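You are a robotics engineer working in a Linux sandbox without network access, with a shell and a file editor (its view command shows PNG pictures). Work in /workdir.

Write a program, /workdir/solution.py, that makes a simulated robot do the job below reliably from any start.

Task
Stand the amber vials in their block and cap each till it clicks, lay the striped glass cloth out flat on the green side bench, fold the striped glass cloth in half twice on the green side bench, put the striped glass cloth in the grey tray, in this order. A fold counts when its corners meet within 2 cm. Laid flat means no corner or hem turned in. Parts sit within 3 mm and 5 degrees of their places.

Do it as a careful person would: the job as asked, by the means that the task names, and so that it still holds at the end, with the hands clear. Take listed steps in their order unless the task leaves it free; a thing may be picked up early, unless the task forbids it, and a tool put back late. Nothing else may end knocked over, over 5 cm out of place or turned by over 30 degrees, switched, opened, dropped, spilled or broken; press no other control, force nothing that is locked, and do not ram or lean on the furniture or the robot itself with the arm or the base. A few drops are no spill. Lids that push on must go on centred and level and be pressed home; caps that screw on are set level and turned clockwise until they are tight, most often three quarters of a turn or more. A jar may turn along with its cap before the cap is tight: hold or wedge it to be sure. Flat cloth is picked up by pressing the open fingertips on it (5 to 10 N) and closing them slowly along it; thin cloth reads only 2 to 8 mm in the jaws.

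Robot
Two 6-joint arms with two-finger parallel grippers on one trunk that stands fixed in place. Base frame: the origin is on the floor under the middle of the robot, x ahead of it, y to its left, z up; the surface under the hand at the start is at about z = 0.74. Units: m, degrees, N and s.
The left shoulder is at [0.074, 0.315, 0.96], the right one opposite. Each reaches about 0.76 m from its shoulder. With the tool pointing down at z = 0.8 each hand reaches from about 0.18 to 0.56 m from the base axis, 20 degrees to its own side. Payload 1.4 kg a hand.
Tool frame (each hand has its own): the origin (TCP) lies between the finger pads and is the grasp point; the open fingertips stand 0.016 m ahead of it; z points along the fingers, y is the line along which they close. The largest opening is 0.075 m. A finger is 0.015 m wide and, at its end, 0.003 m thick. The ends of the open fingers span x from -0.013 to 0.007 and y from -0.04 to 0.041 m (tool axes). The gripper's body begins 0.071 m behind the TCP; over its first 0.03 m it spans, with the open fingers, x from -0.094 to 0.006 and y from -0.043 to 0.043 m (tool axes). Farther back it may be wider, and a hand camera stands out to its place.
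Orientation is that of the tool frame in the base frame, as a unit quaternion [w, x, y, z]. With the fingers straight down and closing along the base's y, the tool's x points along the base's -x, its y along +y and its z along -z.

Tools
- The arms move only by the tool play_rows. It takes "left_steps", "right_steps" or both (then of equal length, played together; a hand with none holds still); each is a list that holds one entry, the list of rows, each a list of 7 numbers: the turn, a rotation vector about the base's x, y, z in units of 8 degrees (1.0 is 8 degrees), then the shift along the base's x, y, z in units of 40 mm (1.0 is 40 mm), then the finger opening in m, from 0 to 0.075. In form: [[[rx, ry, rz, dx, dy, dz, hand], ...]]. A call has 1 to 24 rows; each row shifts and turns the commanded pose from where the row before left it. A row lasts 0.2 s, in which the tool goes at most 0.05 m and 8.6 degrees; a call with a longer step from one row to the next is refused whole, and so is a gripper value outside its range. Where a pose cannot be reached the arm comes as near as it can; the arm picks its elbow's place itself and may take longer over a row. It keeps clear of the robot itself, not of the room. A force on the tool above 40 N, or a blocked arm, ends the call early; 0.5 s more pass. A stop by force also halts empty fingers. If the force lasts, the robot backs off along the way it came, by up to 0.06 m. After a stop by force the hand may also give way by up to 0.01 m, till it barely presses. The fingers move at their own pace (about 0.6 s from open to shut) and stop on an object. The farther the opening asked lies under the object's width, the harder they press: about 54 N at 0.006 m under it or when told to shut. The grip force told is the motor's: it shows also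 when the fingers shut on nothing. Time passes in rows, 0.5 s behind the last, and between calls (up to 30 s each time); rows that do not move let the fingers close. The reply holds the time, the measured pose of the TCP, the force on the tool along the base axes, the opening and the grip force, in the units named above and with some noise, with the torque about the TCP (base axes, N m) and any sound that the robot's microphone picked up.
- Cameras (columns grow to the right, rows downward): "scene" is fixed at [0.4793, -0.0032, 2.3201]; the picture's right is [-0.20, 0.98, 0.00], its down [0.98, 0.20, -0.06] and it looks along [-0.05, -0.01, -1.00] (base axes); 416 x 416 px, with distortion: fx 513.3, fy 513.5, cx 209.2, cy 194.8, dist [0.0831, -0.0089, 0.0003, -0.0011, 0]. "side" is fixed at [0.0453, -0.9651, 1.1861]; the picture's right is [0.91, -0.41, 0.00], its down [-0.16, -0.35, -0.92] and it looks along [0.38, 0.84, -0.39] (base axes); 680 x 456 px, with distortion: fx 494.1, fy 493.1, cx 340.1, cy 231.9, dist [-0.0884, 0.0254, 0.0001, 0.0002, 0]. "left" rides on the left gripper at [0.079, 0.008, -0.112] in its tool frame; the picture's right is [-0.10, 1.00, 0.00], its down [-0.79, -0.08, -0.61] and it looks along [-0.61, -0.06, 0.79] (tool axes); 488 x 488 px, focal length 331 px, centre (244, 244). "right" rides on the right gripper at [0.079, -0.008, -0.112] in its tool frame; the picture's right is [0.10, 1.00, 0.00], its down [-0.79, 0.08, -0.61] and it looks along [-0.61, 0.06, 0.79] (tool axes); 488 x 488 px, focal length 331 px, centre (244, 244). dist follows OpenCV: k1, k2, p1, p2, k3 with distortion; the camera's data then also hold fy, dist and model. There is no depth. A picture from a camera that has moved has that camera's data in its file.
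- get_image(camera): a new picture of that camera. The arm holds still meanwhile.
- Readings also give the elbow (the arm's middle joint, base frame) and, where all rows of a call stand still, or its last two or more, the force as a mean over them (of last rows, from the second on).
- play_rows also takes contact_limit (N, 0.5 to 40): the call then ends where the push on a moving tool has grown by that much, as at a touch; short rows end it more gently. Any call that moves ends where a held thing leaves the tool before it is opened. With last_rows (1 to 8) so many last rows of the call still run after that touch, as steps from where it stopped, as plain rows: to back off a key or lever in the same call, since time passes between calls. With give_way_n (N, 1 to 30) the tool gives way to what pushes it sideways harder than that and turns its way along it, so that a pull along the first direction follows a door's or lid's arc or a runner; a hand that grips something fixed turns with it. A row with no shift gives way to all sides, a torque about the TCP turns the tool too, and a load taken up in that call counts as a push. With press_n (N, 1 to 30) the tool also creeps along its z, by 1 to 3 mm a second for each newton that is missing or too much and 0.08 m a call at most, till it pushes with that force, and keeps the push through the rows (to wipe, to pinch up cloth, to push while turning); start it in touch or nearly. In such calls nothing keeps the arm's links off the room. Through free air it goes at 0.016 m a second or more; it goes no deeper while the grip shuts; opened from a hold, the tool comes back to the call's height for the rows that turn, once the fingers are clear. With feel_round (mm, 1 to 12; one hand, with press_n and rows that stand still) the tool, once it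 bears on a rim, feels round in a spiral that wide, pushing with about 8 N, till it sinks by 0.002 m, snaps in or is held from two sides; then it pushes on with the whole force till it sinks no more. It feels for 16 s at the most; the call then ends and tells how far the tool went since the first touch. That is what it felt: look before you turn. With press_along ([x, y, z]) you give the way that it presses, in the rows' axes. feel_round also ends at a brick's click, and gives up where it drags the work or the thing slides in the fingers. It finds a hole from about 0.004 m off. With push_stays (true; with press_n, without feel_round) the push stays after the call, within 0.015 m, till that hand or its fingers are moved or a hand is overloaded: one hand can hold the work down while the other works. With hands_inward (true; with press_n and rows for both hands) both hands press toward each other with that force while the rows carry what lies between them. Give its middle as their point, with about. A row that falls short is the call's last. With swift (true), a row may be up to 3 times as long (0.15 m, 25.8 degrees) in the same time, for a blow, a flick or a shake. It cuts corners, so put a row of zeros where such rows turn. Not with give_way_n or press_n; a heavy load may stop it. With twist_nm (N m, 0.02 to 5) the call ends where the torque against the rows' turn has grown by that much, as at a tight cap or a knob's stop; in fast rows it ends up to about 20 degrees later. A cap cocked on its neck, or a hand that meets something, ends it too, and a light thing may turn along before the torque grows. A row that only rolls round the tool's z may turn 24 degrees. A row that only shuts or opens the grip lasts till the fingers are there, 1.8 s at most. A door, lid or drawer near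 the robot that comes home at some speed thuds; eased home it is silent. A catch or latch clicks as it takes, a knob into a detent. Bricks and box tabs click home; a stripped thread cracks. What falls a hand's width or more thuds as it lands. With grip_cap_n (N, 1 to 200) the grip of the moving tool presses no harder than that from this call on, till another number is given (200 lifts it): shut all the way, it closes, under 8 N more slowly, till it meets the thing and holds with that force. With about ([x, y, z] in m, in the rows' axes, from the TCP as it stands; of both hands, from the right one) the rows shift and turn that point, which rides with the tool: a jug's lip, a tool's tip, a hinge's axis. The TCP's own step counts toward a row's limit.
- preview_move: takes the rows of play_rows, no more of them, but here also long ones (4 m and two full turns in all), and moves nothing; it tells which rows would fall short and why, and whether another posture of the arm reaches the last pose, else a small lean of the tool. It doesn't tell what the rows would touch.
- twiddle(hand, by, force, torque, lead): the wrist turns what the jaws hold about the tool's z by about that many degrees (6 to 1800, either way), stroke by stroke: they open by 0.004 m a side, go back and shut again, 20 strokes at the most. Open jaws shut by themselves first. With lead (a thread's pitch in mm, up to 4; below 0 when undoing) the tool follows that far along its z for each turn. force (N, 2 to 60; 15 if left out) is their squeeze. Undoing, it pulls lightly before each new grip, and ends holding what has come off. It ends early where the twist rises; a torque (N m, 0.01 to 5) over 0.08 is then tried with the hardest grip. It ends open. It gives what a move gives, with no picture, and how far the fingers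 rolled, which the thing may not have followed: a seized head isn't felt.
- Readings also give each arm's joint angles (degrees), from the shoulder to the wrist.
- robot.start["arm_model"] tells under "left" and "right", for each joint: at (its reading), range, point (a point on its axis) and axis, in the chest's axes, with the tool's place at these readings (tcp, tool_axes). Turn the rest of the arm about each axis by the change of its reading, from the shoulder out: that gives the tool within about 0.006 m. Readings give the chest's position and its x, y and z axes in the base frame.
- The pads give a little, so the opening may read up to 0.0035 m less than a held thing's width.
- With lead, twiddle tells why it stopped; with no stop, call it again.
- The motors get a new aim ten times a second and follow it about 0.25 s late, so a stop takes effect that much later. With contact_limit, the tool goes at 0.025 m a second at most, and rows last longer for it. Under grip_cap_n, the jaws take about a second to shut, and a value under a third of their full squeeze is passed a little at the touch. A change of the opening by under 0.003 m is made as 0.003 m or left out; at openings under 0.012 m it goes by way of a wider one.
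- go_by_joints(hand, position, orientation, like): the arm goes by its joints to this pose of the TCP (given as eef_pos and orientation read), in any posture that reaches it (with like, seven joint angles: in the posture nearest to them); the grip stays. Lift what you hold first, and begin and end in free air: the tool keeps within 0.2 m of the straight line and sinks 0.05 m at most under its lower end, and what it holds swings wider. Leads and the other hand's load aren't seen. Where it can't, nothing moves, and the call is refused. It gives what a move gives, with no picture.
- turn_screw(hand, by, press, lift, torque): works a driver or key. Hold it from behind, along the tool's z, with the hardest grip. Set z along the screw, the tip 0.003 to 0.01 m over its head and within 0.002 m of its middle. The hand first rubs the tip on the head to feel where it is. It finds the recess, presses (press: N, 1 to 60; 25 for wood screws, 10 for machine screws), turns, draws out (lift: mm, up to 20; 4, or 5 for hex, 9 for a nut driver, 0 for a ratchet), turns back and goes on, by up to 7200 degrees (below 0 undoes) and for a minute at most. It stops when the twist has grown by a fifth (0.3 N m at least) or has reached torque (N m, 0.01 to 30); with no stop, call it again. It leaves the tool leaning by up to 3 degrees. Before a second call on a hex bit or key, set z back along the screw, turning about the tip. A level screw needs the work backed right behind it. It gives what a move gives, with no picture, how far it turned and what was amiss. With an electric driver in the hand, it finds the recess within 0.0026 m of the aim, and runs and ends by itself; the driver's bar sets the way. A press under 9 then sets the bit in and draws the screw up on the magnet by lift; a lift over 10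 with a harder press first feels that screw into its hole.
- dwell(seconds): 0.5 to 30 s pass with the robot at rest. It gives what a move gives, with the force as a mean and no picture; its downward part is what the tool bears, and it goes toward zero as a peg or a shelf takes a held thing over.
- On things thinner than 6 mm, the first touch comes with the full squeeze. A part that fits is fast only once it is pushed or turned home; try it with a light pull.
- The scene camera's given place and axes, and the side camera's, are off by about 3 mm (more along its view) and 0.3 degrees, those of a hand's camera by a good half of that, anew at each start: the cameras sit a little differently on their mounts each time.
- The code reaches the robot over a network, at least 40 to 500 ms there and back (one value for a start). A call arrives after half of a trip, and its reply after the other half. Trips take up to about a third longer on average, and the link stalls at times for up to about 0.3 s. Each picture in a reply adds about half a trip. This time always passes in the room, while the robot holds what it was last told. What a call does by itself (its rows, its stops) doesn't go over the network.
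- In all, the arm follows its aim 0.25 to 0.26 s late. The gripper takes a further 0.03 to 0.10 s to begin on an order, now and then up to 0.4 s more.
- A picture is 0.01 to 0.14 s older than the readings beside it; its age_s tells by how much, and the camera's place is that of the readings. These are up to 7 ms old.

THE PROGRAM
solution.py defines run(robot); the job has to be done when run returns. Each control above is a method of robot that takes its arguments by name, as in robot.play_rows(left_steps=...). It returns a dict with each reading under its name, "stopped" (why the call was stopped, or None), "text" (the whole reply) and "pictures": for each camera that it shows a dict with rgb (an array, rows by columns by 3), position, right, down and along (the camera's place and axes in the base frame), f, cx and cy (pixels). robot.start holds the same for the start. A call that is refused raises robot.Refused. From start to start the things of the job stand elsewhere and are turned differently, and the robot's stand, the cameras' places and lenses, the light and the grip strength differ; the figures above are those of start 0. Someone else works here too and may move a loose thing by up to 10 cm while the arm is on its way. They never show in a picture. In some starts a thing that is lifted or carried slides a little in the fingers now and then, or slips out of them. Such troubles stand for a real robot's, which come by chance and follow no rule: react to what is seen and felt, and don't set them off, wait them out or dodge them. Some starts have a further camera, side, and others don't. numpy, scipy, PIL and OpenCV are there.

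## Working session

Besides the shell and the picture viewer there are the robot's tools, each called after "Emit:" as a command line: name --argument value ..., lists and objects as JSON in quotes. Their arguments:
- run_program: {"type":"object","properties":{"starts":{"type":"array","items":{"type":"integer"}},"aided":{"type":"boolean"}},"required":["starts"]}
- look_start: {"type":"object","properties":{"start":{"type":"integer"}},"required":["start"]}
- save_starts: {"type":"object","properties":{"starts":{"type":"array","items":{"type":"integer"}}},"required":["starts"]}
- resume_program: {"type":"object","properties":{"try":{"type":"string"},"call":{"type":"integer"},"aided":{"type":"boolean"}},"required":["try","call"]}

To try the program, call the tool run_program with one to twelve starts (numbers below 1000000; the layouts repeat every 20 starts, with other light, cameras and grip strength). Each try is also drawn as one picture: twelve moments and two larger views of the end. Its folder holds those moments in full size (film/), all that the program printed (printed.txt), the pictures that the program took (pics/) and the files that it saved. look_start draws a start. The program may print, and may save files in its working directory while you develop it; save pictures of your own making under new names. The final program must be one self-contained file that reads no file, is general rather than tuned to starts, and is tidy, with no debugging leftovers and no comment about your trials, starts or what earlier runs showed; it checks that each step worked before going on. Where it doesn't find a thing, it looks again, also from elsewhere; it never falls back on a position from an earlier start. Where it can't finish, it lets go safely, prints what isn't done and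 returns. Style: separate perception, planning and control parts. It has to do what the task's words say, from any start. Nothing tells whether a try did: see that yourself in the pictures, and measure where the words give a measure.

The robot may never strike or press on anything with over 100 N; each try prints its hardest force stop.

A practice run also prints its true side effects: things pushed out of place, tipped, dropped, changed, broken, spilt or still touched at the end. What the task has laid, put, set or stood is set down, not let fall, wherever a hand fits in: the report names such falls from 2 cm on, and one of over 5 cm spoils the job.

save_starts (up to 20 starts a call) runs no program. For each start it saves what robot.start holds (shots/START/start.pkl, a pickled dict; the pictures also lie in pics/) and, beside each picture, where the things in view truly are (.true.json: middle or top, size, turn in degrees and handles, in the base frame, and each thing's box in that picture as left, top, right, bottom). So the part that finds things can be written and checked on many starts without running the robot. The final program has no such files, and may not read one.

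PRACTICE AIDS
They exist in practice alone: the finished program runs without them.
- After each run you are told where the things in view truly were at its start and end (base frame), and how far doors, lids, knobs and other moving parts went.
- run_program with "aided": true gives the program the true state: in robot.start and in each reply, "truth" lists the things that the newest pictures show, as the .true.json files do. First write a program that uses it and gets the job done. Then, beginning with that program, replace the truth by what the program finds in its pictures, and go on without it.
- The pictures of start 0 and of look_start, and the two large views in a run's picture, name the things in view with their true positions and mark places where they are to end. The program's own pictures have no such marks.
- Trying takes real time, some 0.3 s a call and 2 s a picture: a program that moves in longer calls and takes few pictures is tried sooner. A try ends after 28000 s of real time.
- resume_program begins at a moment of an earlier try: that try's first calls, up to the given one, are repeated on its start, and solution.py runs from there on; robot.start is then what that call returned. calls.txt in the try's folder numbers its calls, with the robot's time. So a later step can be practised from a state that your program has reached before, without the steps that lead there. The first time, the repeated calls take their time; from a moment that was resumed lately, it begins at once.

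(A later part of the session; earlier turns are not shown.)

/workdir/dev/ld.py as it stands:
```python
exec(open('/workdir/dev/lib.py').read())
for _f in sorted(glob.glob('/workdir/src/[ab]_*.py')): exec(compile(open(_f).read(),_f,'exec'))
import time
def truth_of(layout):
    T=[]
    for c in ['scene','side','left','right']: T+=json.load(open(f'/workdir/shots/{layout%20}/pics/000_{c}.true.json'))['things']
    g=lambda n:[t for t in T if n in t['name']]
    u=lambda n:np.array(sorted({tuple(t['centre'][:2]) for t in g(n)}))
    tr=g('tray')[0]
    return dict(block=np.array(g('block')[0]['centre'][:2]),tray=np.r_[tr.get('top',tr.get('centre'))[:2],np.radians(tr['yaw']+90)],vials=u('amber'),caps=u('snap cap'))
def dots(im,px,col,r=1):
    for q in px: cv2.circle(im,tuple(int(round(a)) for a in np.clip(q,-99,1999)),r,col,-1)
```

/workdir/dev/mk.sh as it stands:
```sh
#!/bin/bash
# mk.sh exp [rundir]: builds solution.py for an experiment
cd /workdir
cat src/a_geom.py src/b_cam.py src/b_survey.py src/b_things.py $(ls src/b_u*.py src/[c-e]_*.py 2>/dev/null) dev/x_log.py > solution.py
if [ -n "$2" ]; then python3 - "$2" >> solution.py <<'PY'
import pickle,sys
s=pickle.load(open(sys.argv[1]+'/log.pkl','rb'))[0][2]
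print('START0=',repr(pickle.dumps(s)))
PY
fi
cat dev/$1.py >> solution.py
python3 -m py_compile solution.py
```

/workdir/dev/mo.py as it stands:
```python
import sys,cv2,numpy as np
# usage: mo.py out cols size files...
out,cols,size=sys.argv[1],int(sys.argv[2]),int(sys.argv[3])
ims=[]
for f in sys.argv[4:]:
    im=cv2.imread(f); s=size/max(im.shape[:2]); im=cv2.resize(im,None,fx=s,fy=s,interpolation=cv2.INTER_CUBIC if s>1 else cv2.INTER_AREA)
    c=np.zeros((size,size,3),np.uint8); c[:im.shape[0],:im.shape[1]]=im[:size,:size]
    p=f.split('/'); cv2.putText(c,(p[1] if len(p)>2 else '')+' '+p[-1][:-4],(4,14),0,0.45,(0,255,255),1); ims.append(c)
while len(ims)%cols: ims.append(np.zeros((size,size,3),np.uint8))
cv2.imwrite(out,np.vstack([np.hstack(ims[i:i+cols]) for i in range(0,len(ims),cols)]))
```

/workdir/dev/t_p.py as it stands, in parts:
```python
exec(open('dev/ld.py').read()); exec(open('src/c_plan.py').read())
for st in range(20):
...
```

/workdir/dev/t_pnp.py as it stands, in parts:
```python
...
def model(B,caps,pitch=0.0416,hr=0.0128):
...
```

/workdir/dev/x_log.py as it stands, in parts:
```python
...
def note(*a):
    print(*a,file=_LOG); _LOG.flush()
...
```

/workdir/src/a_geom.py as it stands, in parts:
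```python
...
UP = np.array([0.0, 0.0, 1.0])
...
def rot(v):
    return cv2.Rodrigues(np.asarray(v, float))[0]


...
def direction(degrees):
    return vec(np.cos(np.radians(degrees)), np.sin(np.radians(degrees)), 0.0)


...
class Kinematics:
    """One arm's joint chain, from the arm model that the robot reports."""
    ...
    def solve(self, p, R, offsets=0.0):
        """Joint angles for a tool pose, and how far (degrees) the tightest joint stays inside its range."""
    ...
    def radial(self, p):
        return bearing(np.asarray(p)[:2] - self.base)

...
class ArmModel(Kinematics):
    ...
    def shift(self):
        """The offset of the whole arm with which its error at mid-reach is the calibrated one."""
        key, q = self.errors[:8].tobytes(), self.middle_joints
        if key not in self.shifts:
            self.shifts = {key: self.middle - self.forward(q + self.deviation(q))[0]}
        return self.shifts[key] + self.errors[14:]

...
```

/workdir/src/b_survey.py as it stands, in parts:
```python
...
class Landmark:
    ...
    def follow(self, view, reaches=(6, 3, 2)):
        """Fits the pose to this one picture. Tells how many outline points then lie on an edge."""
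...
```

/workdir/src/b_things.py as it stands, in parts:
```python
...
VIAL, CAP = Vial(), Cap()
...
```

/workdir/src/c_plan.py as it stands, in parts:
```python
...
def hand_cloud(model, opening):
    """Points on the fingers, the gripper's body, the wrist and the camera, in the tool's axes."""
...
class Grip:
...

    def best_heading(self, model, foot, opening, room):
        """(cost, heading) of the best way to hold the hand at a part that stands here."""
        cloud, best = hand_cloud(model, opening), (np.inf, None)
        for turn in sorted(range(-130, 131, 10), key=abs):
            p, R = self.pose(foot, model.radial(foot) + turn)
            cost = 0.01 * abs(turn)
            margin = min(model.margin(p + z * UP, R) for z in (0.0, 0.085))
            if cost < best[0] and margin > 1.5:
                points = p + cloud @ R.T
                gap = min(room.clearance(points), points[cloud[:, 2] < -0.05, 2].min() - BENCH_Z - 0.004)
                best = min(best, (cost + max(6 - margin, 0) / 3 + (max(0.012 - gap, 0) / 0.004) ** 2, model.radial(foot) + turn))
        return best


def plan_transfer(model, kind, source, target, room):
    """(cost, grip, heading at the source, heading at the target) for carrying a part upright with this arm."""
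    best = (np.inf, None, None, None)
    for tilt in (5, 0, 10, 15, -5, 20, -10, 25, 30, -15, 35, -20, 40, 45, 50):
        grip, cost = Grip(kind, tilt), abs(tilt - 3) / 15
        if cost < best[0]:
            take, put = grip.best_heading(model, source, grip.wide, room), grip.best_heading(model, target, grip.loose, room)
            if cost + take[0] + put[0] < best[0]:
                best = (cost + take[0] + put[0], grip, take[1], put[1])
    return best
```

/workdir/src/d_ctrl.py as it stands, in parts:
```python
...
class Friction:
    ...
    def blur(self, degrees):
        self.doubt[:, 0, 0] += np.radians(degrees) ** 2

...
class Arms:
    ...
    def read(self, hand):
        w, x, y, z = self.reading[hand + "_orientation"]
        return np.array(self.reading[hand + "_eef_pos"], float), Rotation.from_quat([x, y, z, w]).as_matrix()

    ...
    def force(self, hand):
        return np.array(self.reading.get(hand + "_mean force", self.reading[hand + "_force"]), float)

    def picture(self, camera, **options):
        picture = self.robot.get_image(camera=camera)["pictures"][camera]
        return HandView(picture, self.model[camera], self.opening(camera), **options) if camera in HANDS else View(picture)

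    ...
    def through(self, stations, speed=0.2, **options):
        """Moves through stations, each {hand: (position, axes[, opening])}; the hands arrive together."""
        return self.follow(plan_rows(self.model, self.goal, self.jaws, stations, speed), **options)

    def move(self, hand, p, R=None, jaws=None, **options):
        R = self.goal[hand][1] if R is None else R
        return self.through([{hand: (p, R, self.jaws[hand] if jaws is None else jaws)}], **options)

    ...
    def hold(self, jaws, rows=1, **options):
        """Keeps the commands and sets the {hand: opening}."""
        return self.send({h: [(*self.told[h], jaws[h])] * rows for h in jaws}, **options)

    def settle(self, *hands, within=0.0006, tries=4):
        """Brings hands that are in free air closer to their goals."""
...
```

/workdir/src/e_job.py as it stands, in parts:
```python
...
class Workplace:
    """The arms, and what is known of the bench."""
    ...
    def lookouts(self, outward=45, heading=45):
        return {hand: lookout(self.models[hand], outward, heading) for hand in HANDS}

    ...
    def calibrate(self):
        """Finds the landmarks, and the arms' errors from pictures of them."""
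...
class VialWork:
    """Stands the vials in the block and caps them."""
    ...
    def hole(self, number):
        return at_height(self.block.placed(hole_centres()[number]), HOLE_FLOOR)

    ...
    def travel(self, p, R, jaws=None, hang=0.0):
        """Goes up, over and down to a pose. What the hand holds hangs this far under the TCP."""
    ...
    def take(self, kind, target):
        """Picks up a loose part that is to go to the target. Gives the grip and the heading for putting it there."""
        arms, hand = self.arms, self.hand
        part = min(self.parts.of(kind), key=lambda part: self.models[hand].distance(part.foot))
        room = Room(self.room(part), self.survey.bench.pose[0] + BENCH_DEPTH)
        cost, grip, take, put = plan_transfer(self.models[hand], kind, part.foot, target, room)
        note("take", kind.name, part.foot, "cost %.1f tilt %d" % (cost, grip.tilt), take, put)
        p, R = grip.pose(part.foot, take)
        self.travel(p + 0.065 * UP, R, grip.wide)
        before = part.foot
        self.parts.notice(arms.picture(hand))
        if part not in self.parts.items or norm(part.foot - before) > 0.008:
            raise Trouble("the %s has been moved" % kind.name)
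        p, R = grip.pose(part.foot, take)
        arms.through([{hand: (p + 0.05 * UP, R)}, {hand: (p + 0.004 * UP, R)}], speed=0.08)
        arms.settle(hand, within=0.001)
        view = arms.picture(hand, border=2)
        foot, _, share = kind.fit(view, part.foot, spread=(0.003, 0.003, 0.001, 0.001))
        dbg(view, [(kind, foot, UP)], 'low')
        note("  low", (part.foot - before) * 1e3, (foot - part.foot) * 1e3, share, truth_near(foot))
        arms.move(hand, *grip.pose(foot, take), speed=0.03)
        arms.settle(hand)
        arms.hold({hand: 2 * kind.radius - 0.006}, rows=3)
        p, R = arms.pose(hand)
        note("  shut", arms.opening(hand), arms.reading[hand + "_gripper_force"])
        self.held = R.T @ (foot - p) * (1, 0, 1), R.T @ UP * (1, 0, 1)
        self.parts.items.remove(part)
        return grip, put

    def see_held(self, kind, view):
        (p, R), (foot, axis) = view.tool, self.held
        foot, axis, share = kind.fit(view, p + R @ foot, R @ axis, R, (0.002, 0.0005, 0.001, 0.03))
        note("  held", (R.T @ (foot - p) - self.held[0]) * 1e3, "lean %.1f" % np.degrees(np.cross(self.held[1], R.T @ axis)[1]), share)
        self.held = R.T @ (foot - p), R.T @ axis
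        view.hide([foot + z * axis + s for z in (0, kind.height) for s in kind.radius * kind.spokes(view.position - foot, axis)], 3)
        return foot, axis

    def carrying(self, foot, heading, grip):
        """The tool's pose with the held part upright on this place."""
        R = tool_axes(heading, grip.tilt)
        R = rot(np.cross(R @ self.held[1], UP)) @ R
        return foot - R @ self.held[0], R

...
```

```bash
cd /workdir; cut -c1-260 runs/011_start0/note.txt | head -120
```

```text
cal 1565 0.18870867626322205 0.982108626198083 [0.4409 0.3797 0.0022] [ 0.4712 -0.4065 -0.0648]
[('vial', array([0.5135, 0.4199, 0.74  ])), ('cap', array([0.3658, 0.3992, 0.74  ])), ('vial', array([0.2895, 0.1978, 0.74  ])), ('cap', array([0.3157, 0.2666, 0.74  ])), ('cap', array([0.3915, 0.1976, 0.74  ])), ('vial', array([0.6625, 0.4752, 0.74  ]))] 280
take vial [0.2895 0.1978 0.74  ] cost 0.1 tilt 5 -24.03367176679889 2.5359266159162503
  low [-3.2325  0.3993 -0.0212] [-0.101   0.2783 -0.3246] 0.8125 [('amber v', [3, 0], [0.74, 0.792], 0)]
  shut 0.0238 52.6
  held [-0.9465 -0.2372 -0.0808] lean 0.4 0.5208333333333334
  block [-1.2605  0.1706  6.6055] 100 miss [ 1.944 -0.43 ] servo [-0.1103 -0.1267 -0.3711]
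  held [-0.0736 -0.1486  0.0588] lean -0.1 0.5208333333333334
  block [ 0.557   0.0868 -1.7511] 85 miss [ 1.9954 -0.5854] servo [ 1.4176 -0.3975 -1.0997]
  held [-0.0593 -0.0187  0.0619] lean -0.0 0.5
  block [-0.5357  0.0087  0.3248] 85 miss [ 1.0824 -0.385 ] servo [ 0.3376 -0.233  -0.1719]
  IN [0.6416 0.3317 9.1167] [-0.1 -0.2  8.9]
  wiggle 0.002 [ 0.4899  0.7102 -2.1312] [ 0.1  0.1 -0.3]
  stood [ 0.3259  0.2706 -0.2281] 1.0 [('amber v', [2, -1], [0.746, 0.798], 0)]
take vial [0.5135 0.4199 0.74  ] cost 0.6 tilt 5 14.802392084238553 58.82149351485394
  low [ 0.7075  0.5634 -0.0185] [ 1.2778 -0.3412 -0.682 ] 0.8333333333333334 [('amber v', [0, 0], [0.74, 0.792], 0)]
  shut 0.0238 47.4
  held [0.494 0.186 0.281] lean -0.9 0.5625
  block [ 1.6026 -1.5208 -8.034 ] 55 miss [-1.0867  0.0448] servo [-0.4299 -0.0958  0.205 ]
  held [ 0.0192 -0.0419 -0.0096] lean -0.0 0.5416666666666666
  block [0.4078 0.3781 3.1968] 41 miss [-1.3077 -0.5104] servo [-1.4782  0.9183 -0.7419]
  held [-0.0509 -0.0727  0.0383] lean 0.0 0.5625
  block [ 0.043   0.5056 -1.3172] 43 miss [ 0.54   -1.2911] servo [-0.4407 -0.2944 -0.2411]
  IN [-1.7105  0.548  -0.7047] [-0.4 -0.2  3.8]
  stood [-0.6739 -0.5717 -0.6568] 1.0 [('amber v', [0, 0], [0.746, 0.798], 0)]
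take vial [0.5976 0.5072 0.74  ] cost 2.3 tilt 25 21.070118690174578 84.6964108347253
  low [-0.7274 -0.8566 -0.077 ] [ 1.421   0.754  -2.4713] 0.9583333333333334 [('amber v', [-1, 0], [0.74, 0.792], 0)]
  shut 0.0238 47.0
  held [-1.5677  0.0083  0.4982] lean -0.4 0.625
  block [ 0.2958  0.3703 -2.2916] 21 miss [1.8462 0.6995] servo [ 0.4809  0.2338 -0.224 ]
  held [ 0.0414 -0.0428  0.1974] lean 0.0 0.4375
  block [ 0.1586 -0.0526  1.1983] 20 miss [ 1.0535 -1.2922] servo [-0.0715 -0.7046 -0.4072]
  held [-0.0559  0.0911  0.1361] lean 0.1 0.4375
  block [ 0.0759 -0.0673  2.1543] 18 miss [ 1.8048 -0.2992] servo [ 0.231   0.2925 -0.1045]
  IN [ 0.5173 -0.1522 13.1424] [-2.5 -1.1 10.1]
  wiggle 0.002 [-0.0989  1.2385 13.0446] [-2.2 -0.1  9.6]
  wiggle 0.004 [ 5.481   2.8298 13.1889] [-0.7 -0.5  8.6]
  stood [0. 0. 0.] 0.0 [('amber v', [-10, 1], [0.748, 0.8], 60)]
take vial [0.6649 0.4753 0.74  ] cost 3.4 tilt 40 16.151696315685736 -59.592322834488726
  low [0. 0. 0.] [ 3.0449  0.0543 -2.5439] 0.8958333333333334 [('amber v', [-3, 0], [0.74, 0.792], 0)]
  shut 0.0238 47.8
  held [-0.6025 -0.1202  0.191 ] lean -0.1 0.625
  block [-1.5693  0.0777 -0.1259] 54 miss [-0.3806 -1.1087] servo [-2.301  -1.1674  0.0657]
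  held [-0.1032 -0.0553  0.1977] lean -0.0 0.6458333333333334
  block [-0.051   1.8492  0.273 ] 43 miss [ 0.2868 -1.5356] servo [-0.0163 -0.0329  0.1244]
  held [-0.1308  0.0206  0.1556] lean 0.3 0.6458333333333334
  block [ 0.6493 -2.245  -3.8907] 41 miss [-2.2613  1.4822] servo [-1.3992 -1.6835 -0.8622]
  IN [ 4.2631  0.3069 14.4383] [-1.7  0.2  7. ]
  wiggle 0.002 [ 3.4861  0.7113 14.4286] [-1.2  0.1  7.6]
  wiggle 0.004 [ 4.1658  2.1985 14.4288] [-0.9  0.   6.7]
  stood [-1.4963 -0.2548 -2.0311] 0.2857142857142857 [('amber v', [5, -10], [0.748, 0.802], 58)]
take cap [0.3125 0.2671 0.74  ] cost 4.6 tilt 5 -7.444002786748519 2.469158237979031
  low [ 1.0414 -0.1912  0.0008] [-0.8234  0.1823 -0.1469] 0.9375 [('white s', [3, 0], [0.74, 0.753], 0)]
  shut 0.0269 42.1
  held [ 0.207  -0.0043  0.0242] lean -0.0 0.25
  mouth [-0.4901  0.8551 -0.0108] 0.43478260869565216 miss [ 0.0667 -0.9225] servo [-0.4881  0.0452 -0.4847]
  held [-0.017   0.0064 -0.0049] lean 0.0 0.25
  mouth [-0.5098  0.75   -0.0143] 0.43478260869565216 miss [1.6657 0.4529] servo [ 1.4494  0.3535 -0.1988]
  held [ 0.0043  0.0127 -0.0072] lean 0.0 0.25
  mouth [-0.1409 -0.0578 -0.0027] 0.391304347826087 miss [0.0089 0.5019] servo [ 0.0726  0.175  -0.2728]
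  ON [-0.1051  0.2869 -7.5053] [ 0.9 -0.7  0.2]
  push 5 [ -1.2279  -0.3071 -10.597 ] [-0.0876  0.246   0.1455] [0.38 0.15 6.21] 0.0269
  push 10 [ -1.5367   0.7803 -11.4915] [-0.0929  0.2453  0.26  ] [-0.4 -0.2 10.4] 0.0269
   #184 t=194.3 play_rows {'heard': 'snap'}
  push 15 [ -1.2559   0.289  -13.0906] [0.0267 0.2521 0.1505] [ 0.04  0.08 14.71] 0.0269
  push 20 [ -1.3613  -0.1105 -13.3871] [-0.0878  0.2485  0.1455] [-0.57  0.08 20.18] 0.0269
  push 25 [ -1.6662  -0.008  -14.2868] [0.0229 0.3672 0.1512] [-0.59 -0.2  24.23] 0.0269
  push 30 [ -3.7633  -0.0067 -15.6784] [0.0069 0.8256 0.1496] [ 0.13 -0.01 29.2 ] 0.0269
  capped [-0.2808 -0.5424 -9.844 ] 0.9375 [('white s', [1, 1], [0.788, 0.801], 0), ('amber v', [1, 1], [0.746, 0.798], 0)]
take cap [0.3638 0.3991 0.74  ] cost 5.4 tilt 15 18.050907189053582 -1.3145794716064465
  low [ 0.7323 -0.0726  0.007 ] [ 0.7681 -0.9769  0.0068] 0.875 [('white s', [2, 2], [0.74, 0.753], 0)]
  shut 0.0269 42.1
  held [ 0.4252 -0.0154  0.0541] lean -0.1 0.21875
  mouth [-1.498  -1.8054 -0.0501] 0.6956521739130435 miss [2.1105 1.5575] servo [ 0.6037 -0.178  -0.0665]
  held [ 0.0263 -0.0181 -0.008 ] lean 0.0 0.21875
  mouth [-0.7281 -2.0735 -0.0547] 0.391304347826087 miss [-1.373  -0.6537] servo [-0.8924 -0.4821 -0.2263]
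  held [0.0014 0.0244 0.0106] lean -0.0 0.25
  mouth [-0.7098 -1.2563 -0.0808] 0.391304347826087 miss [ 0.1306 -0.3404] servo [-0.078   0.0696  0.472 ]
  ON [ 0.1005  0.7193 -8.4308] [ 0.1 -0.3 -0.3]
  push 5 [ -1.239    0.416  -11.1077] [0.0735 0.0868 0.1084] [ 0.2  -0.05  5.23] 0.0269
  push 10 [ -1.5401   0.4164 -11.7068] [ 0.0879  0.2    -0.005 ] [ 0.2  -0.11 10.06] 0.0269
  push 15 [ -1.9444   0.6134 -12.5043] [ 0.0877  0.314  -0.0048] [-0.45  0.07 15.78] 0.0269
   #222 t=236.8 play_rows {'heard': 'snap'}
  push 20 [ -2.0616   0.5074 -13.8969] [-0.0409  0.3162  0.0944] [-0.75  0.03 19.63] 0.0269
  push 25 [ -2.9644   0.5074 -14.6935] [-0.0411  0.5435  0.0949] [-0.41 -0.09 24.51] 0.0269
  push 30 [ -6.3878   0.1021 -19.2744] [-0.2702  1.4685  0.0676] [-0.49 -0.25 26.63] 0.0269
  capped [ -0.425    0.94   -10.1128] 0.9375 [('white s', [2, 0], [0.788, 0.801], 0), ('amber v', [2, 0], [0.746, 0.798], 0)]
take cap [0.3915 0.1976 0.74  ] cost 4.7 tilt 5 -17.175178521991743 4.701074320851104
  low [-6.6066  1.7492 -0.0105] [-1.7352  2.2213 -0.3922] 0.375 [('white s', [9, -5], [0.74, 0.753], 0)]
  shut 0.0269 42.6
  held [1.0369 0.2625 0.2208] lean -0.3 0.21875
  mouth [-1.1765  1.7751 -0.021 ] 0.13043478260869565 miss [ 0.2679 -1.8623] servo [-0.3962  0.0756  0.0489]
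  held [-0.0772  0.1633 -0.0399] lean -0.3 0.25
  mouth [-2.6153  2.7197 -0.0455] 0.13043478260869565 miss [ 1.8261 -0.891 ] servo [-0.1821  0.0298 -0.4311]
  held [-0.139   0.2061 -0.0236] lean -0.4 0.3125
  mouth [-3.6275  2.8571 -0.0612] 0.13043478260869565 miss [ 1.6573 -0.1158] servo [-0.0435  0.1497  0.0252]
  ON [ 0.2061  0.251  -2.9652] [ 0.2 -0.9  2.4]
  push 5 [ 1.8594 -0.3622 -4.5512] [-0.2301 -0.7705 -0.0299] [ 0.21 -1.62  7.83] 0.0269
  push 10 [ 5.9882 -1.7719 -6.9444] [-0.4083 -1.6898 -0.1514] [ 0.49 -1.71 11.55] 0.0269
  push 15 [ 10.3133  -8.9877 -21.918 ] [-2.0943 -2.102  -0.6696] [ 2.47 -1.95  8.75] 0.0269
  push 20 [  6.4509  -6.629  -38.3744] [-1.3423 -1.245  -0.5288] [ 2.87 -1.46  9.77] 0.0269
  push 25 [  6.1497  -6.7279 -38.9743] [-1.3484 -1.1309 -0.5281] [ 1.82 -1.71 13.02] 0.0269
  push 30 [  6.3352  -6.4311 -39.6706] [-1.2242 -1.238  -0.6392] [ 2.14 -1.52 18.63] 0.0269
  capped [  0.1928  -1.7015 -10.0776] 0.0625 [('amber v', [-15, 2], [0.746, 0.798], 0)]
take cap [0.4928 0.1674 0.74  ] cost 4.7 tilt 5 -17.049717850178002 30.401867107720356
  low [ 1.5098 -1.576  -0.0028] [ 0.4483  1.8108 -0.2556] 0.9375 [('white s', [2, -1], [0.74, 0.753], 0)]
  shut 0.0269 42.2
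  held [-0.4116  0.1161  0.2848] lean 1.2 0.21875
  mouth [0. 0. 0.] 0.0 miss [0.5821 0.9561] servo [-0.3102  1.4537 -0.9468]
  held [-0.026  -0.0034  0.1202] lean 0.5 0.25
  mouth [0. 0. 0.] 0.0 miss [ 1.1323 -0.2483] servo [ 0.3562  0.4801 -0.5667]
  held [0.185  0.0266 0.2373] lean 0.7 0.3125
  mouth [0. 0. 0.] 0.0 miss [-0.6943  0.1432] servo [-0.9321 -0.0413 -1.3335]
  ON [ 0.5018  0.1998 -8.0962] [0.8 0.2 0.3]
  push 5 [ -3.1892  -1.1302 -16.6499] [-0.3458  0.7463 -0.0609] [0.46 0.05 1.97] 0.0269
  push 10 [ -2.305   -6.0457 -25.6132] [-1.2546  0.6238 -0.2542] [ 0.79 -1.05  1.86] 0.0269
  push 15 [ -8.7686  -7.6622 -37.3652] [-1.5761  2.1936 -0.3241] [ 1.24 -0.59  4.08] 0.0269
  push 20 [ -9.1749  -7.762  -38.0628] [-1.5042  2.3331 -0.2048] [ 0.07 -0.87  8.25] 0.0269
  push 25 [ -9.3783  -7.4672 -38.5605] [-1.5043  2.333  -0.2048] [ 0.55 -1.17 14.09] 0.0269
  push 30 [ -9.4805  -7.4643 -39.2629] [-1.4258  2.475  -0.1956] [ 1.24 -0.85 20.04] 0.0269
```

```bash
cd /workdir; for s in 2 12; do grep -E "take|IN|wiggle|ON|heard|TROUBLE|low|stopped|Error|^ ?\[" runs/011_start$s/note.txt | cut -c1-130| sed 's/\([0-9]\.[0-9]\{3\}\)[0-9]*/\1/g'; done; cd runs/011_start0; ls d*.png | tr '\n' ' '; python3 ../../dev/mo.py ../../dev/v.png 4 400 $(ls d*.png | sed -n '1p;4p;5p;9p;11p;14p;19p;21p;24p;25p;29p;30p')
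```

```text
[('vial', array([0.304, 0.290, 0.74  ])), ('cap', array([0.268, 0.492, 0.74  ])), ('cap', array([0.309 , 0.361, 0.74  ])), ('
take vial [0.304 0.290 0.74  ] cost 0.1 tilt 5 -2.213 2.912
  low [-1.925  0.771  0.000] [ 0.715 -0.441 -0.786] 0.812 [('amber v', [0, 0], [0.74, 0.792], 0)]
  IN [-0.424 -0.593 12.417] [-0.7  0.9 13.3]
  wiggle 0.002 [-0.115 -0.124 12.419 ] [-0.4 -1.3 12.8]
  wiggle 0.004 [ 0.744  0.665 -1.777] [1.1 0.  0.5]
take vial [0.478 0.472  0.739] cost 0.6 tilt 5 22.345 60.038
  low [ 0.541 -0.587 -0.011 ] [ 2.004 -0.561 -0.917] 0.833 [('amber v', [-3, 2], [0.74, 0.792], 0)]
  IN [ 0.053  0.722 13.449] [-0.9  0.6 13.1]
  wiggle 0.002 [ 0.722  0.938 -1.122] [0.2 0.4 4.6]
take vial [0.537  0.199 0.74  ] cost 0.6 tilt 5 -11.952 56.684
  low [ 0.145 -2.776 -0.037] [ 0.557 -0.433 -1.429] 0.729 [('amber v', [0, 2], [0.74, 0.792], 0)]
  IN [ 0.147 -0.008 -0.660] [-0.1 -0.6  3.8]
take vial [0.513 0.53   0.74  ] cost 0.9 tilt 10 26.868 63.233
  low [0. 0. 0.] [ 2.764 -0.922 -1.018] 0.895 [('amber v', [-5, 2], [0.74, 0.792], 0)]
  IN [ 1.574  1.733  -1.462] [0.4 0.5 3. ]
take cap [0.306 0.361 0.74  ] cost 5.0 tilt 10 4.035 2.716
  low [-0.091 -1.184 -0.003] [-0.334  0.013 -0.219] 0.812 [('white s', [2, 1], [0.74, 0.753], 0)]
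  ON [-0.204  -0.277 -9.377] [0.  0.4 1.4]
   #186 t=197.6 play_rows {'heard': 'snap'}
take cap [0.268 0.492 0.74  ] cost 4.7 tilt 5 42.687 -0.148
  low [-0.273 -1.132  0.009 ] [ 0.055 -1.928 -0.245] 0.906 [('white s', [0, 4], [0.74, 0.753], 0)]
  ON [-0.369 -0.115  -9.195] [-0.5  0.3  1.2]
   #225 t=242.2 play_rows {'heard': 'snap'}
take cap [0.438 0.258 0.74  ] cost 4.8 tilt 5 -6.294 -3.310
  low [ 1.576 -1.071 -0.003] [-0.822  -0.453 -0.405 ] 0.875 [('white s', [3, 1], [0.74, 0.753], 0)]
  ON [-0.813 -0.007 -9.103 ] [ 0.6 -0.2  0.3]
   #256 t=280.3 play_rows {'heard': 'snap'}
take cap [0.509 0.346  0.74  ] cost 4.7 tilt 5 5.830 33.069
  low [ 1.448 -0.157 -0.002] [ 1.699  0.368 -0.115] 0.781 [('white s', [-1, 2], [0.74, 0.753], 0)]
  ON [-0.005  0.038 -8.533] [ 0.  -0.2  2.4]
   #295 t=323.5 play_rows {'heard': 'snap'}
[[ 0.004   0.001]
 [ 0.005  0.016]
 [-0.009  0.007 ]
 [-0.000  0.001]
 [-0.000  0.004]
 [ 0.003  0.008 ]]
[('vial', array([0.559, 0.374, 0.74  ])), ('vial', array([0.292, 0.307, 0.74  ])), ('cap', array([0.242, 0.369, 0.74  ])), (
take vial [0.292 0.307 0.74  ] cost 0.1 tilt 5 1.852 -5.582
  low [-0.989 -0.701 -0.014] [ 0.287  0.478 -0.809] 0.729 [('amber v', [2, 0], [0.74, 0.792], 0)]
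  IN [-0.672  0.105 13.692 ] [ 0.1 -0.3 12.5]
  wiggle 0.002 [-0.581   0.106 13.712] [-0.5 -0.3 11.3]
  wiggle 0.004 [ 0.225 -0.697 -1.036] [0.8 0.4 0.5]
take vial [0.306 0.222 0.739] cost 0.7 tilt 5 -17.408 61.678
  low [-0.110  0.831  0.009] [ 0.763 -0.440 -0.704] 0.770 [('amber v', [2, 0], [0.74, 0.792], 0)]
  IN [-1.097 -0.471 13.332] [-0.8  0.3 12.4]
  wiggle 0.002 [-0.667  0.551 13.658] [-1.5  1.  12. ]
  wiggle 0.004 [ 1.145  0.615 -1.959] [-0.7 -0.2  2.2]
take vial [0.468 0.171 0.74  ] cost 0.6 tilt 5 -17.377 58.897
  low [-0.763 -1.872 -0.025] [ 1.387 -0.531 -0.741] 0.833 [('amber v', [0, 1], [0.74, 0.792], 0)]
  IN [-0.794  0.499 15.251] [-0.8  1.1 13.9]
  wiggle 0.002 [0.419 1.677 0.314] [ 0.5 -0.4  6.1]
take vial [0.559 0.374 0.74  ] cost 1.4 tilt 15 8.520 75.484
  low [ 1.851 -2.244 -0.029] [ 2.275  1.486 -0.897] 0.895 [('amber v', [-2, 0], [0.74, 0.792], 0)]
  IN [ 1.470  0.426 13.698] [-1.3  0.  15.3]
  wiggle 0.002 [ 1.076  1.502 -1.229] [-1.4 -0.3  4.7]
take cap [0.240 0.368 0.74  ] cost 4.6 tilt 5 20.842 -5.701
  low [-0.225  0.900  0.002] [-0.071 -0.618 -0.338] 0.5 [('white s', [2, 0], [0.74, 0.753], 0)]
  ON [ 1.451  0.366 -6.573] [0.8 0.4 0.3]
   #205 t=233.1 play_rows {'heard': 'snap'}
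take cap [0.319 0.431 0.74  ] cost 4.8 tilt 5 46.926 1.547
  low [0.308 2.046  0.008] [ 0.758 -1.717 -0.145] 0.875 [('white s', [1, 1], [0.74, 0.753], 0)]
  ON [-0.726 -0.741 -9.296] [ 0.3 -0.6  1.4]
   #242 t=279.3 play_rows {'heard': 'snap'}
take cap [0.494 0.061 0.74  ] cost 5.0 tilt 10 -28.723 -1.253
  low [ 0.792 -0.923  0.004] [1.792 1.964  0.024] 0.875 [('white s', [1, 0], [0.74, 0.753], 0)]
  ON [-1.614  -0.167 -9.540] [-0.4  0.3  1.3]
   #278 t=324.2 play_rows {'heard': 'snap'}
take cap [ 0.495 -0.041  0.74  ] cost 14.9 tilt 35 -78.075 5.676
  low [0. 0. 0.] [ 1.392 -0.028 -0.015] 0.062 []
  ON [-0.734  1.340 -8.132] [-1.  -0.2  1.5]
[[-0.007  0.001]
 [ 0.010  0.012]
 [ 0.020  0.005]
 [-0.056  0.009]
 [-0.005  0.006]
 [ 0.005  0.004 ]]
d039_low.png d046_hole.png d052_hole.png d055_hole.png d060_stood.png d068_low.png d077_hole.png d083_hole.png d089_hole.png d093_stood.png d098_low.png d110_hole.png d116_hole.png d121_hole.png d127_stood.png d135_low.png d146_hole.png d148_hole.png d154_hole.png d160_stood.png d164_low.png d172_mouth.png d178_mouth.png d180_mouth.png d191_capped.png d197_low.png d209_mouth.png d215_mouth.png d217_mouth.png d228_capped.png d233_low.png d240_mouth.png d244_mouth.png d247_mouth.png d258_capped.png d263_low.png d275_mouth.png d281_mouth.png d287_mouth.png d298_capped.png 
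```

View /workdir/dev/v.png

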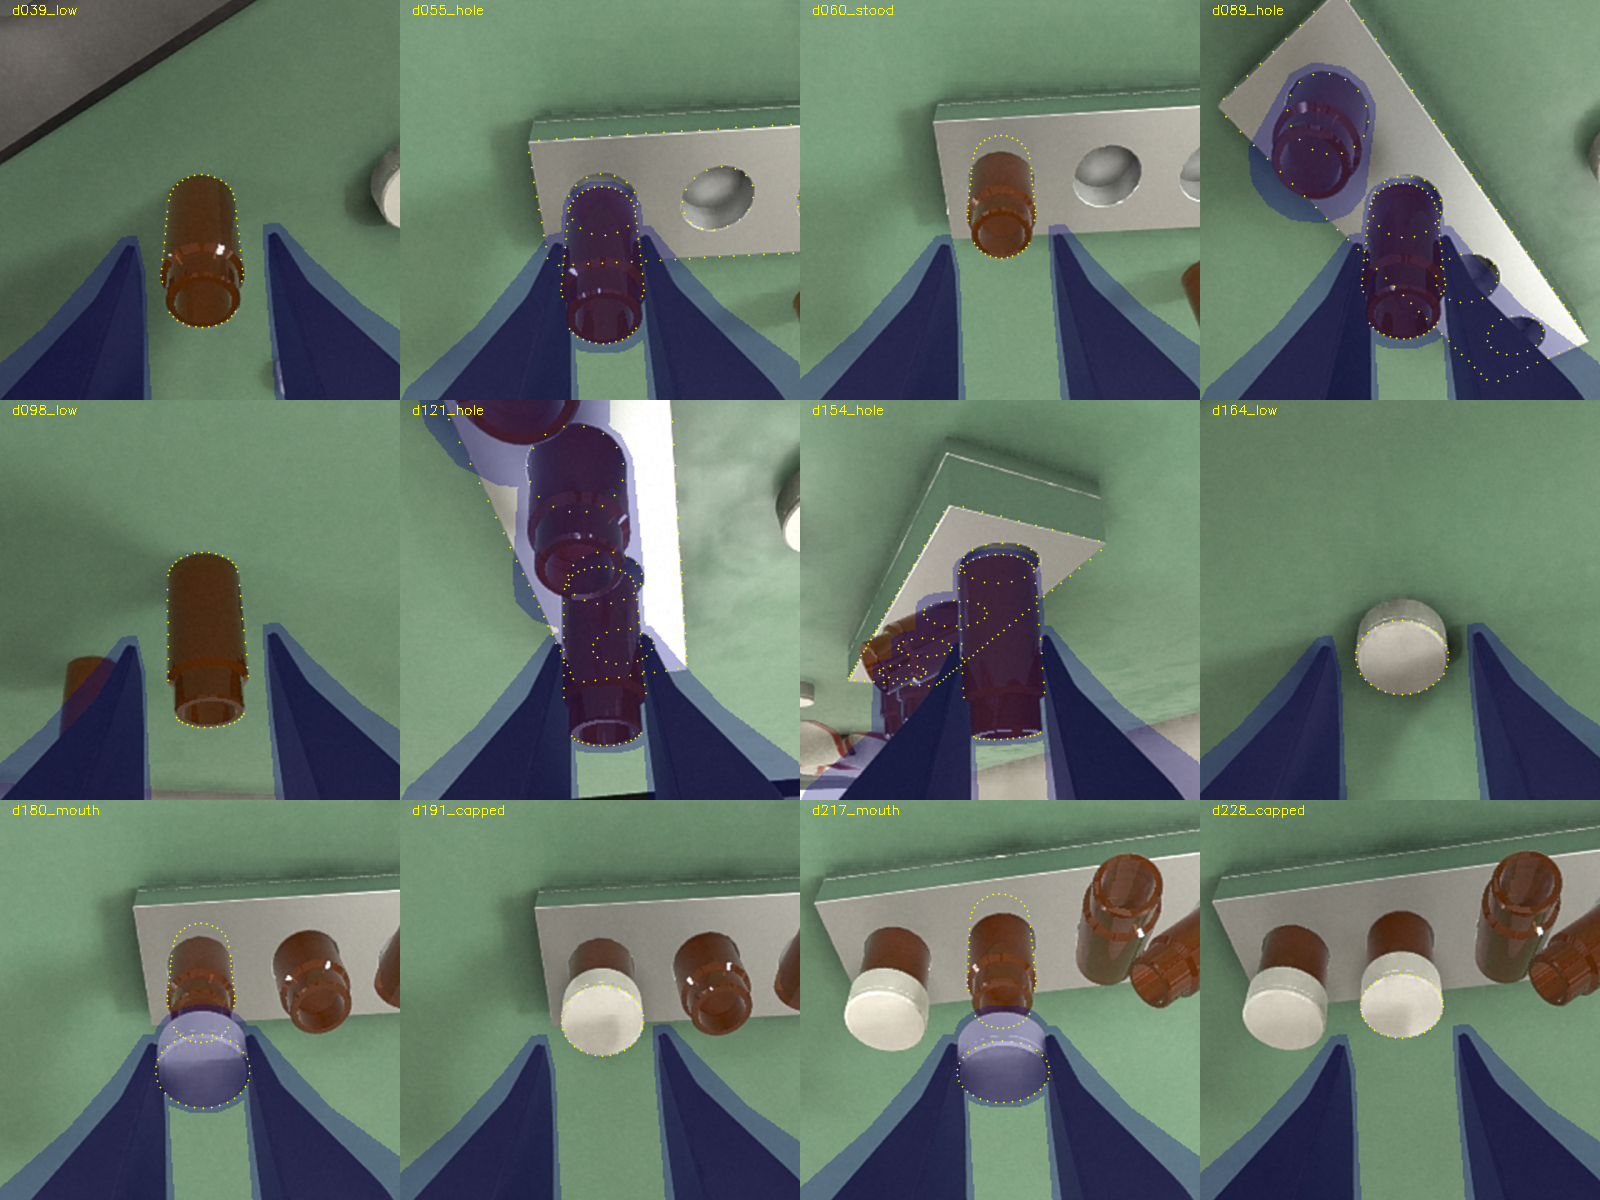

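```bash
cd /workdir; cat > dev/t_j.py <<'E'
exec(open('dev/ld.py').read())
def quatR(q): return Rotation.from_quat([q[1],q[2],q[3],q[0]]).as_matrix()
def series(d,h='left'):
    L=pickle.load(open(d+'/log.pkl','rb')); s=L[0][2]
    k=Kinematics(s['arm_model'][h],np.array(s['chest position']))
    p,R=np.array(s[h+'_eef_pos']),quatR(s[h+'_orientation']); out=[]
    for i,(n,a,r) in enumerate(L):
        if n!='play_rows' or h+'_steps' not in a: continue
        path=[]
        for row in a[h+'_steps'][0]:
            p=p+np.array(row[3:6])*0.04; R=rot(np.radians(np.array(row[:3])*8))@R; path.append(k.solve(p,R)[0])
        out.append((i,r['t'],np.degrees(path),np.degrees(k.solve(np.array(r[h+'_eef_pos']),quatR(r[h+'_orientation']))[0]),r))
    return k,out
if __name__=='__main__':
    k,o=series(sys.argv[1]); np.set_printoptions(formatter={'float':'{:6.2f}'.format})
    for a,b in zip(o,o[1:]):
        if int(sys.argv[2])<=b[0]<=int(sys.argv[3]): print('%3d %2d'%(b[0],len(b[2])),'dc',b[2][-1]-a[2][-1],'dq',b[3]-a[3],'trail',b[2][-1]-b[3])
E
python3 dev/t_j.py runs/011_start0 40 90
```

```text
 40  1 dc [ -0.30   0.86   0.32  -2.10  -0.04  -0.35] dq [ -0.13   0.90   0.81  -1.40  -0.21  -0.34] trail [ -0.05   0.61   0.04  -0.22  -0.24   0.02]
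 41  1 dc [  0.25   0.01  -1.18   1.02   0.83   0.24] dq [ -0.05   0.31  -0.61   0.46   0.20   0.06] trail [  0.25   0.31  -0.54   0.33   0.40   0.20]
 42  1 dc [  0.05  -1.48   0.97  -0.88  -0.78   0.05] dq [  0.07  -0.23   0.10  -0.14  -0.17   0.07] trail [  0.24  -0.94   0.33  -0.41  -0.21   0.18]
 43  3 dc [  0.00   0.00   0.00   0.00   0.00   0.00] dq [  0.04  -0.02  -0.10   0.12   0.00   0.04] trail [  0.20  -0.92   0.43  -0.53  -0.22   0.14]
 44 11 dc [-27.25  18.92 -40.29  22.60   0.71  -0.41] dq [-27.00  17.24 -40.43  22.72   0.31  -0.84] trail [ -0.05   0.76   0.57  -0.65   0.18   0.57]
 45  1 dc [ -0.01   0.20   0.16  -0.17  -0.82   0.28] dq [  0.06   0.40   0.17  -0.22  -0.20   0.53] trail [ -0.11   0.56   0.56  -0.60  -0.44   0.32]
 47  2 dc [ -0.04   0.55   2.34  -3.33  -0.03  -0.33] dq [ -0.09   0.51   2.29  -3.03  -0.12  -0.09] trail [ -0.06   0.60   0.61  -0.91  -0.34   0.08]
 48  1 dc [ -0.01  -0.02   0.04  -0.13   0.67  -0.07] dq [ -0.04  -0.07   0.06  -0.23   0.22  -0.05] trail [ -0.02   0.65   0.59  -0.81   0.11   0.06]
 49  1 dc [ -0.01   0.02   0.01  -0.03  -0.66  -0.01] dq [  0.05   0.03   0.47  -0.49  -0.34   0.07] trail [ -0.08   0.64   0.13  -0.35  -0.21  -0.01]
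 50  1 dc [ -0.01  -0.02  -1.06   0.98   0.60  -0.05] dq [ -0.03   0.26  -0.46   0.54   0.23  -0.04] trail [ -0.05   0.37  -0.46   0.09   0.15  -0.02]
 51  1 dc [ -0.01  -1.46   0.02  -0.84  -0.52  -0.02] dq [  0.05  -0.19   0.20  -0.81  -0.12   0.05] trail [ -0.11  -0.91  -0.65   0.06  -0.25  -0.10]
 53  1 dc [ -0.03   1.53  -0.35   1.01   0.50  -0.07] dq [ -0.00   0.03  -0.15   0.46   0.12  -0.00] trail [ -0.14   0.60  -0.85   0.60   0.14  -0.17]
 54  1 dc [ -0.02   0.03  -0.12   0.21  -0.47  -0.05] dq [ -0.06   0.12  -0.33   0.32  -0.12  -0.05] trail [ -0.11   0.50  -0.64   0.49  -0.22  -0.17]
 56  9 dc [ -0.01   2.70   2.87  -5.24   0.46  -0.03] dq [ -0.04   1.25   1.13  -2.50   0.11  -0.04] trail [ -0.08   1.95   1.11  -2.26   0.13  -0.16]
 57 13 dc [ -0.00  -0.00   0.00  -0.00   0.03  -0.01] dq [ -0.18   1.11   1.03  -2.37  -0.23   0.17] trail [  0.10   0.84   0.08   0.11   0.39  -0.34]
 58  2 dc [  0.00   0.00   0.00   0.00   0.00   0.00] dq [  0.05  -0.02   0.04  -0.02  -0.01  -0.18] trail [  0.05   0.86   0.04   0.13   0.40  -0.15]
 59  4 dc [ -0.07  -6.23  -4.67   9.22  -0.03  -0.07] dq [  0.05  -4.47  -3.57   8.38   0.12  -0.07] trail [ -0.07  -0.91  -1.05   0.97   0.25  -0.16]
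 61  6 dc [-12.18  21.82 -38.99  18.90   0.00   0.50] dq [-12.08  19.90 -39.79  19.55   0.21   0.12] trail [ -0.17   1.01  -0.25   0.32   0.05   0.22]
 63  4 dc [ -0.04   3.91   6.75 -10.66  -0.43  -0.46] dq [ -0.07   3.82   6.67 -10.25  -0.10  -0.18] trail [ -0.14   1.10  -0.17  -0.09  -0.28  -0.06]
 64  1 dc [ -0.01   0.37  -1.26   0.81  -0.00   0.44] dq [ -0.02   0.38  -0.25   0.23  -0.07   0.10] trail [ -0.13   1.10  -1.18   0.49  -0.21   0.29]
 65  1 dc [ -0.01   0.09  -0.17  -0.01   0.43  -0.01] dq [ -0.05   0.49  -0.89   0.27   0.10  -0.06] trail [ -0.08   0.69  -0.46   0.22   0.12   0.35]
 66  1 dc [  0.30  -1.60   1.08  -0.72  -0.43  -0.01] dq [  0.20  -0.15   0.74  -0.69   0.00   0.09] trail [  0.02  -0.76  -0.12   0.19  -0.30   0.25]
 67  1 dc [ -0.31  -0.10  -0.82   0.62  -0.02  -0.41] dq [ -0.13   0.08  -0.24   0.27   0.00  -0.13] trail [ -0.16  -0.95  -0.71   0.54  -0.33  -0.03]
 69  1 dc [  0.25   2.26  -0.23  -0.84  -0.01   0.46] dq [  0.09   0.06   0.08  -0.83  -0.06   0.33] trail [  0.00   1.25  -1.02   0.52  -0.28   0.10]
 70  1 dc [ -0.19   0.20  -0.10   0.51  -0.00  -0.37] dq [ -0.06   0.09  -0.10   0.12   0.01  -0.06] trail [ -0.13   1.37  -1.02   0.91  -0.29  -0.21]
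 71  1 dc [ -0.01   0.13  -0.06   0.18  -0.00  -0.07] dq [ -0.11   0.34  -0.15   0.43  -0.29  -0.11] trail [ -0.03   1.16  -0.93   0.66  -0.00  -0.17]
 72  3 dc [  0.00   0.00   0.00   0.00   0.00   0.00] dq [  0.09   0.28  -0.50   0.43   0.15   0.09] trail [ -0.12   0.88  -0.43   0.23  -0.15  -0.26]
 73 11 dc [  3.20 -24.41  35.44  -8.60   3.92  47.28] dq [  3.08 -24.41  34.94  -8.19   3.46  47.02] trail [  0.00   0.89   0.07  -0.18   0.31  -0.01]
 74  1 dc [ -0.01  -2.08   0.12  -0.34   0.11  -0.45] dq [ -0.10  -0.08   0.08  -0.37  -0.01  -0.27] trail [  0.10  -1.12   0.11  -0.15   0.43  -0.18]
 75  1 dc [  0.02  -0.14   0.04  -0.05   0.08   0.31] dq [  0.09  -0.39   0.27  -0.20   0.11   0.08] trail [  0.03  -0.86  -0.11   0.00   0.40   0.05]
 76  1 dc [ -0.01   2.01  -0.94   0.55   0.02  -0.01] dq [ -0.09   0.09  -0.04   0.01  -0.15  -0.08] trail [  0.11   1.05  -1.01   0.54   0.56   0.13]
 78  2 dc [ -0.26   2.28  -0.54  -1.66  -1.11  -0.01] dq [ -0.14   2.46  -0.62  -0.83  -0.22   0.15] trail [ -0.01   0.87  -0.94  -0.29  -0.33  -0.03]
 79  1 dc [  0.15  -1.98   0.01  -0.11  -0.19  -0.37] dq [  0.01  -0.07  -0.26  -0.22  -0.19  -0.36] trail [  0.14  -1.04  -0.66  -0.18  -0.33  -0.04]
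 80  1 dc [  0.03  -0.04   0.96   0.00  -0.05   0.28] dq [  0.05  -0.12   0.02  -0.12   0.07   0.04] trail [  0.11  -0.96   0.27  -0.06  -0.45   0.20]
 81  1 dc [ -0.01   1.95   0.14   0.64  -0.07   0.06] dq [ -0.02   0.34   0.21   0.43   0.04   0.01] trail [  0.12   0.66   0.20   0.16  -0.56   0.24]
 82  1 dc [ -0.01  -1.96   0.01  -0.64  -0.08   0.05] dq [ -0.10  -0.18   0.10  -0.21  -0.15  -0.01] trail [  0.22  -1.12   0.11  -0.27  -0.49   0.30]
 84  1 dc [  0.02  -0.02  -1.16   0.02  -0.03   0.00] dq [  0.17  -0.15  -0.13  -0.25   0.19   0.15] trail [  0.06  -0.98  -0.92  -0.00  -0.70   0.15]
 85  1 dc [ -0.17   1.93  -0.05   0.51  -0.09  -0.30] dq [ -0.09   0.12  -0.34   0.07  -0.08  -0.09] trail [ -0.02   0.83  -0.63   0.44  -0.72  -0.06]
 86  1 dc [ -0.01   0.02   1.03   0.07  -0.06  -0.01] dq [ -0.04   0.09   0.56   0.04  -0.47  -0.01] trail [  0.01   0.75  -0.16   0.47  -0.31  -0.06]
 87  1 dc [  0.15  -1.85  -0.96   0.04   0.96  -0.01] dq [ -0.05  -0.04  -0.20   0.09   0.29  -0.06] trail [  0.21  -1.05  -0.91   0.42   0.36  -0.00]
 88  1 dc [  0.04  -0.02  -0.05   0.00  -0.00   0.30] dq [  0.14  -0.03  -0.01  -0.06   0.04   0.14] trail [  0.11  -1.04  -0.95   0.48   0.31   0.16]
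 90  9 dc [ -0.22   4.62   2.50  -5.00  -0.00  -0.30] dq [ -0.14   2.46   1.57  -3.86   0.18  -0.24] trail [  0.03   1.12  -0.03  -0.66   0.14   0.10]
```

```bash
cd /workdir; python3 - <<'E'
s=open('src/c_plan.py').read()
s=s.replace('''    def best_heading(self, model, foot, opening, room):
        """(cost, heading) of the best way to hold the hand at a part that stands here."""
        cloud, best = hand_cloud(model, opening), (np.inf, None)
        for turn in sorted(range(-130, 131, 10), key=abs):
            p, R = self.pose(foot, model.radial(foot) + turn)
            cost = 0.01 * abs(turn)
''','''    def best_heading(self, model, foot, opening, room, across=None):
        """(cost, heading) of the best way to hold the hand at a part that stands here, if given across the block."""
        cloud, best = hand_cloud(model, opening), (np.inf, None)
        wish, most, space = (model.radial(foot), 130, 0.012) if across is None else (across, 40, 0.006)
        for turn in sorted(range(-most, most + 1, 10), key=abs):
            p, R = self.pose(foot, wish + turn)
            cost = 0.01 * abs(turn)
''').replace("(max(0.012 - gap, 0) / 0.004) ** 2, model.radial(foot) + turn))","(3 * max(1 - gap / space, 0)) ** 2, wish + turn))")
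s=s.replace("def plan_transfer(model, kind, source, target, room):","def plan_transfer(model, kind, source, target, room, across=None):")
s=s.replace("take, put = grip.best_heading(model, source, grip.wide, room), grip.best_heading(model, target, grip.loose, room)","take = grip.best_heading(model, source, grip.wide, room)\n            put = grip.best_heading(model, target, grip.loose, room, across)")
open('src/c_plan.py','w').write(s)
s=open('src/e_job.py').read()
s=s.replace("part.foot, target, room)","part.foot, target, room, np.degrees(self.block.pose[2]))")
open('src/e_job.py','w').write(s)
E
cat > dev/e8.py <<'E'
def go(R):
    W=Workplace(R); W.calibrate(); A=W.arms; A.through([{'right':W.lookouts()['right']}])
    V=VialWork(W); h='left'; rng=np.random.default_rng(int(abs(R.start['left_force'][0])*1e3)+int(W.survey.block.pose[0]*1e4))
    grip,heading=V.take(VIAL,V.hole(1)); fwd=direction(heading); side=np.cross(UP,fwd)
    V.travel(*V.carrying(V.hole(1)+0.035*UP,heading,grip),hang=grip.height)
    def see():
        view=A.picture(h,border=2); foot,axis=V.see_held(VIAL,view); V.block.follow(view); return foot-V.hole(n)
    def pose(off,lean=np.zeros(3)):
        p,Rm=V.carrying(V.hole(n)+off,heading,grip); Q=rot(np.radians(lean)); f=V.hole(n)+off
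        return f+Q@(p-f),Q@Rm
    def depth():
        p,Rm=A.pose(h); return (p+Rm@V.held[0]-V.hole(n))*1e3
    for trial in range(32):
        n=1+(trial//8)%2; S='ABCD'[trial%4]; size=(0.001,0.002)[(trial//4)%2]; e=size*direction(rng.uniform(0,360))
        A.move(h,*pose(0.022*UP+e),speed=0.04); A.settle(h,within=0.001,tries=1); b0=V.block.pose.copy(); m=see(); t0=A.reading['t']
        b1=V.block.pose.copy()
        if S=='A':
            A.move(h,*pose(e+0.014*UP),speed=0.02); d0=depth()
            A.hold({h:A.jaws[h]},rows=2,press_n=6,press_along=[0,0,-1],feel_round=5)
            d1=depth(); A.told[h]=A.read(h); A.friction[h].blur(3)
        if S=='B':
            A.move(h,*pose(e+0.011*UP),speed=0.02); d0=depth()
            A.follow({h:[(*pose(e+0.011*UP+(0.001+0.006*k/22)*direction(k*60)),A.jaws[h]) for k in range(22)]+[(*pose(e+0.008*UP),A.jaws[h])]}); d1=depth()
        if S=='C':
            A.move(h,*pose(e+0.011*UP),speed=0.02); d0=depth()
            A.follow({h:[(*pose(e+0.009*UP,min(2+k,6,22-k)*direction(k*45)),A.jaws[h]) for k in range(22)]+[(*pose(e+0.008*UP),A.jaws[h])]}); d1=depth()
        if S=='D':
            L=-9*side
            A.through([{h:pose(e+0.021*UP+0.003*fwd,L)},{h:pose(e+0.012*UP+0.003*fwd,L)}],speed=0.02); d0=depth()
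            A.through([{h:pose(e+0.011*UP-0.007*fwd,L)},{h:pose(e+0.010*UP-0.007*fwd,L*0.66)},{h:pose(e+0.009*UP-0.007*fwd,L*0.33)},{h:pose(e+0.008*UP-0.007*fwd)},{h:pose(e+0.007*UP-0.005*fwd,-L*0.2)},{h:pose(e+0.005*UP)}],speed=0.015); d1=depth()
        f=A.force(h); t1=A.reading['t']; m2=see()
        note('RES',S,size*1e3,'miss',(m[:2]*1e3).round(1),'d0',d0.round(1),'d1',d1.round(1),'seen',(m2*1e3).round(1),'F',f,'block',((V.block.pose-b1)*1e3).round(1),'t %.1f'%(t1-t0))
        A.goal[h]=A.pose(h); A.move(h,A.pose(h)[0]+0.03*UP,speed=0.05)
        if S=='A': A.shift(h,0.02*UP); A.settle(h,within=0.002)
E
dev/mk.sh e8
```

```text
(no output)
```

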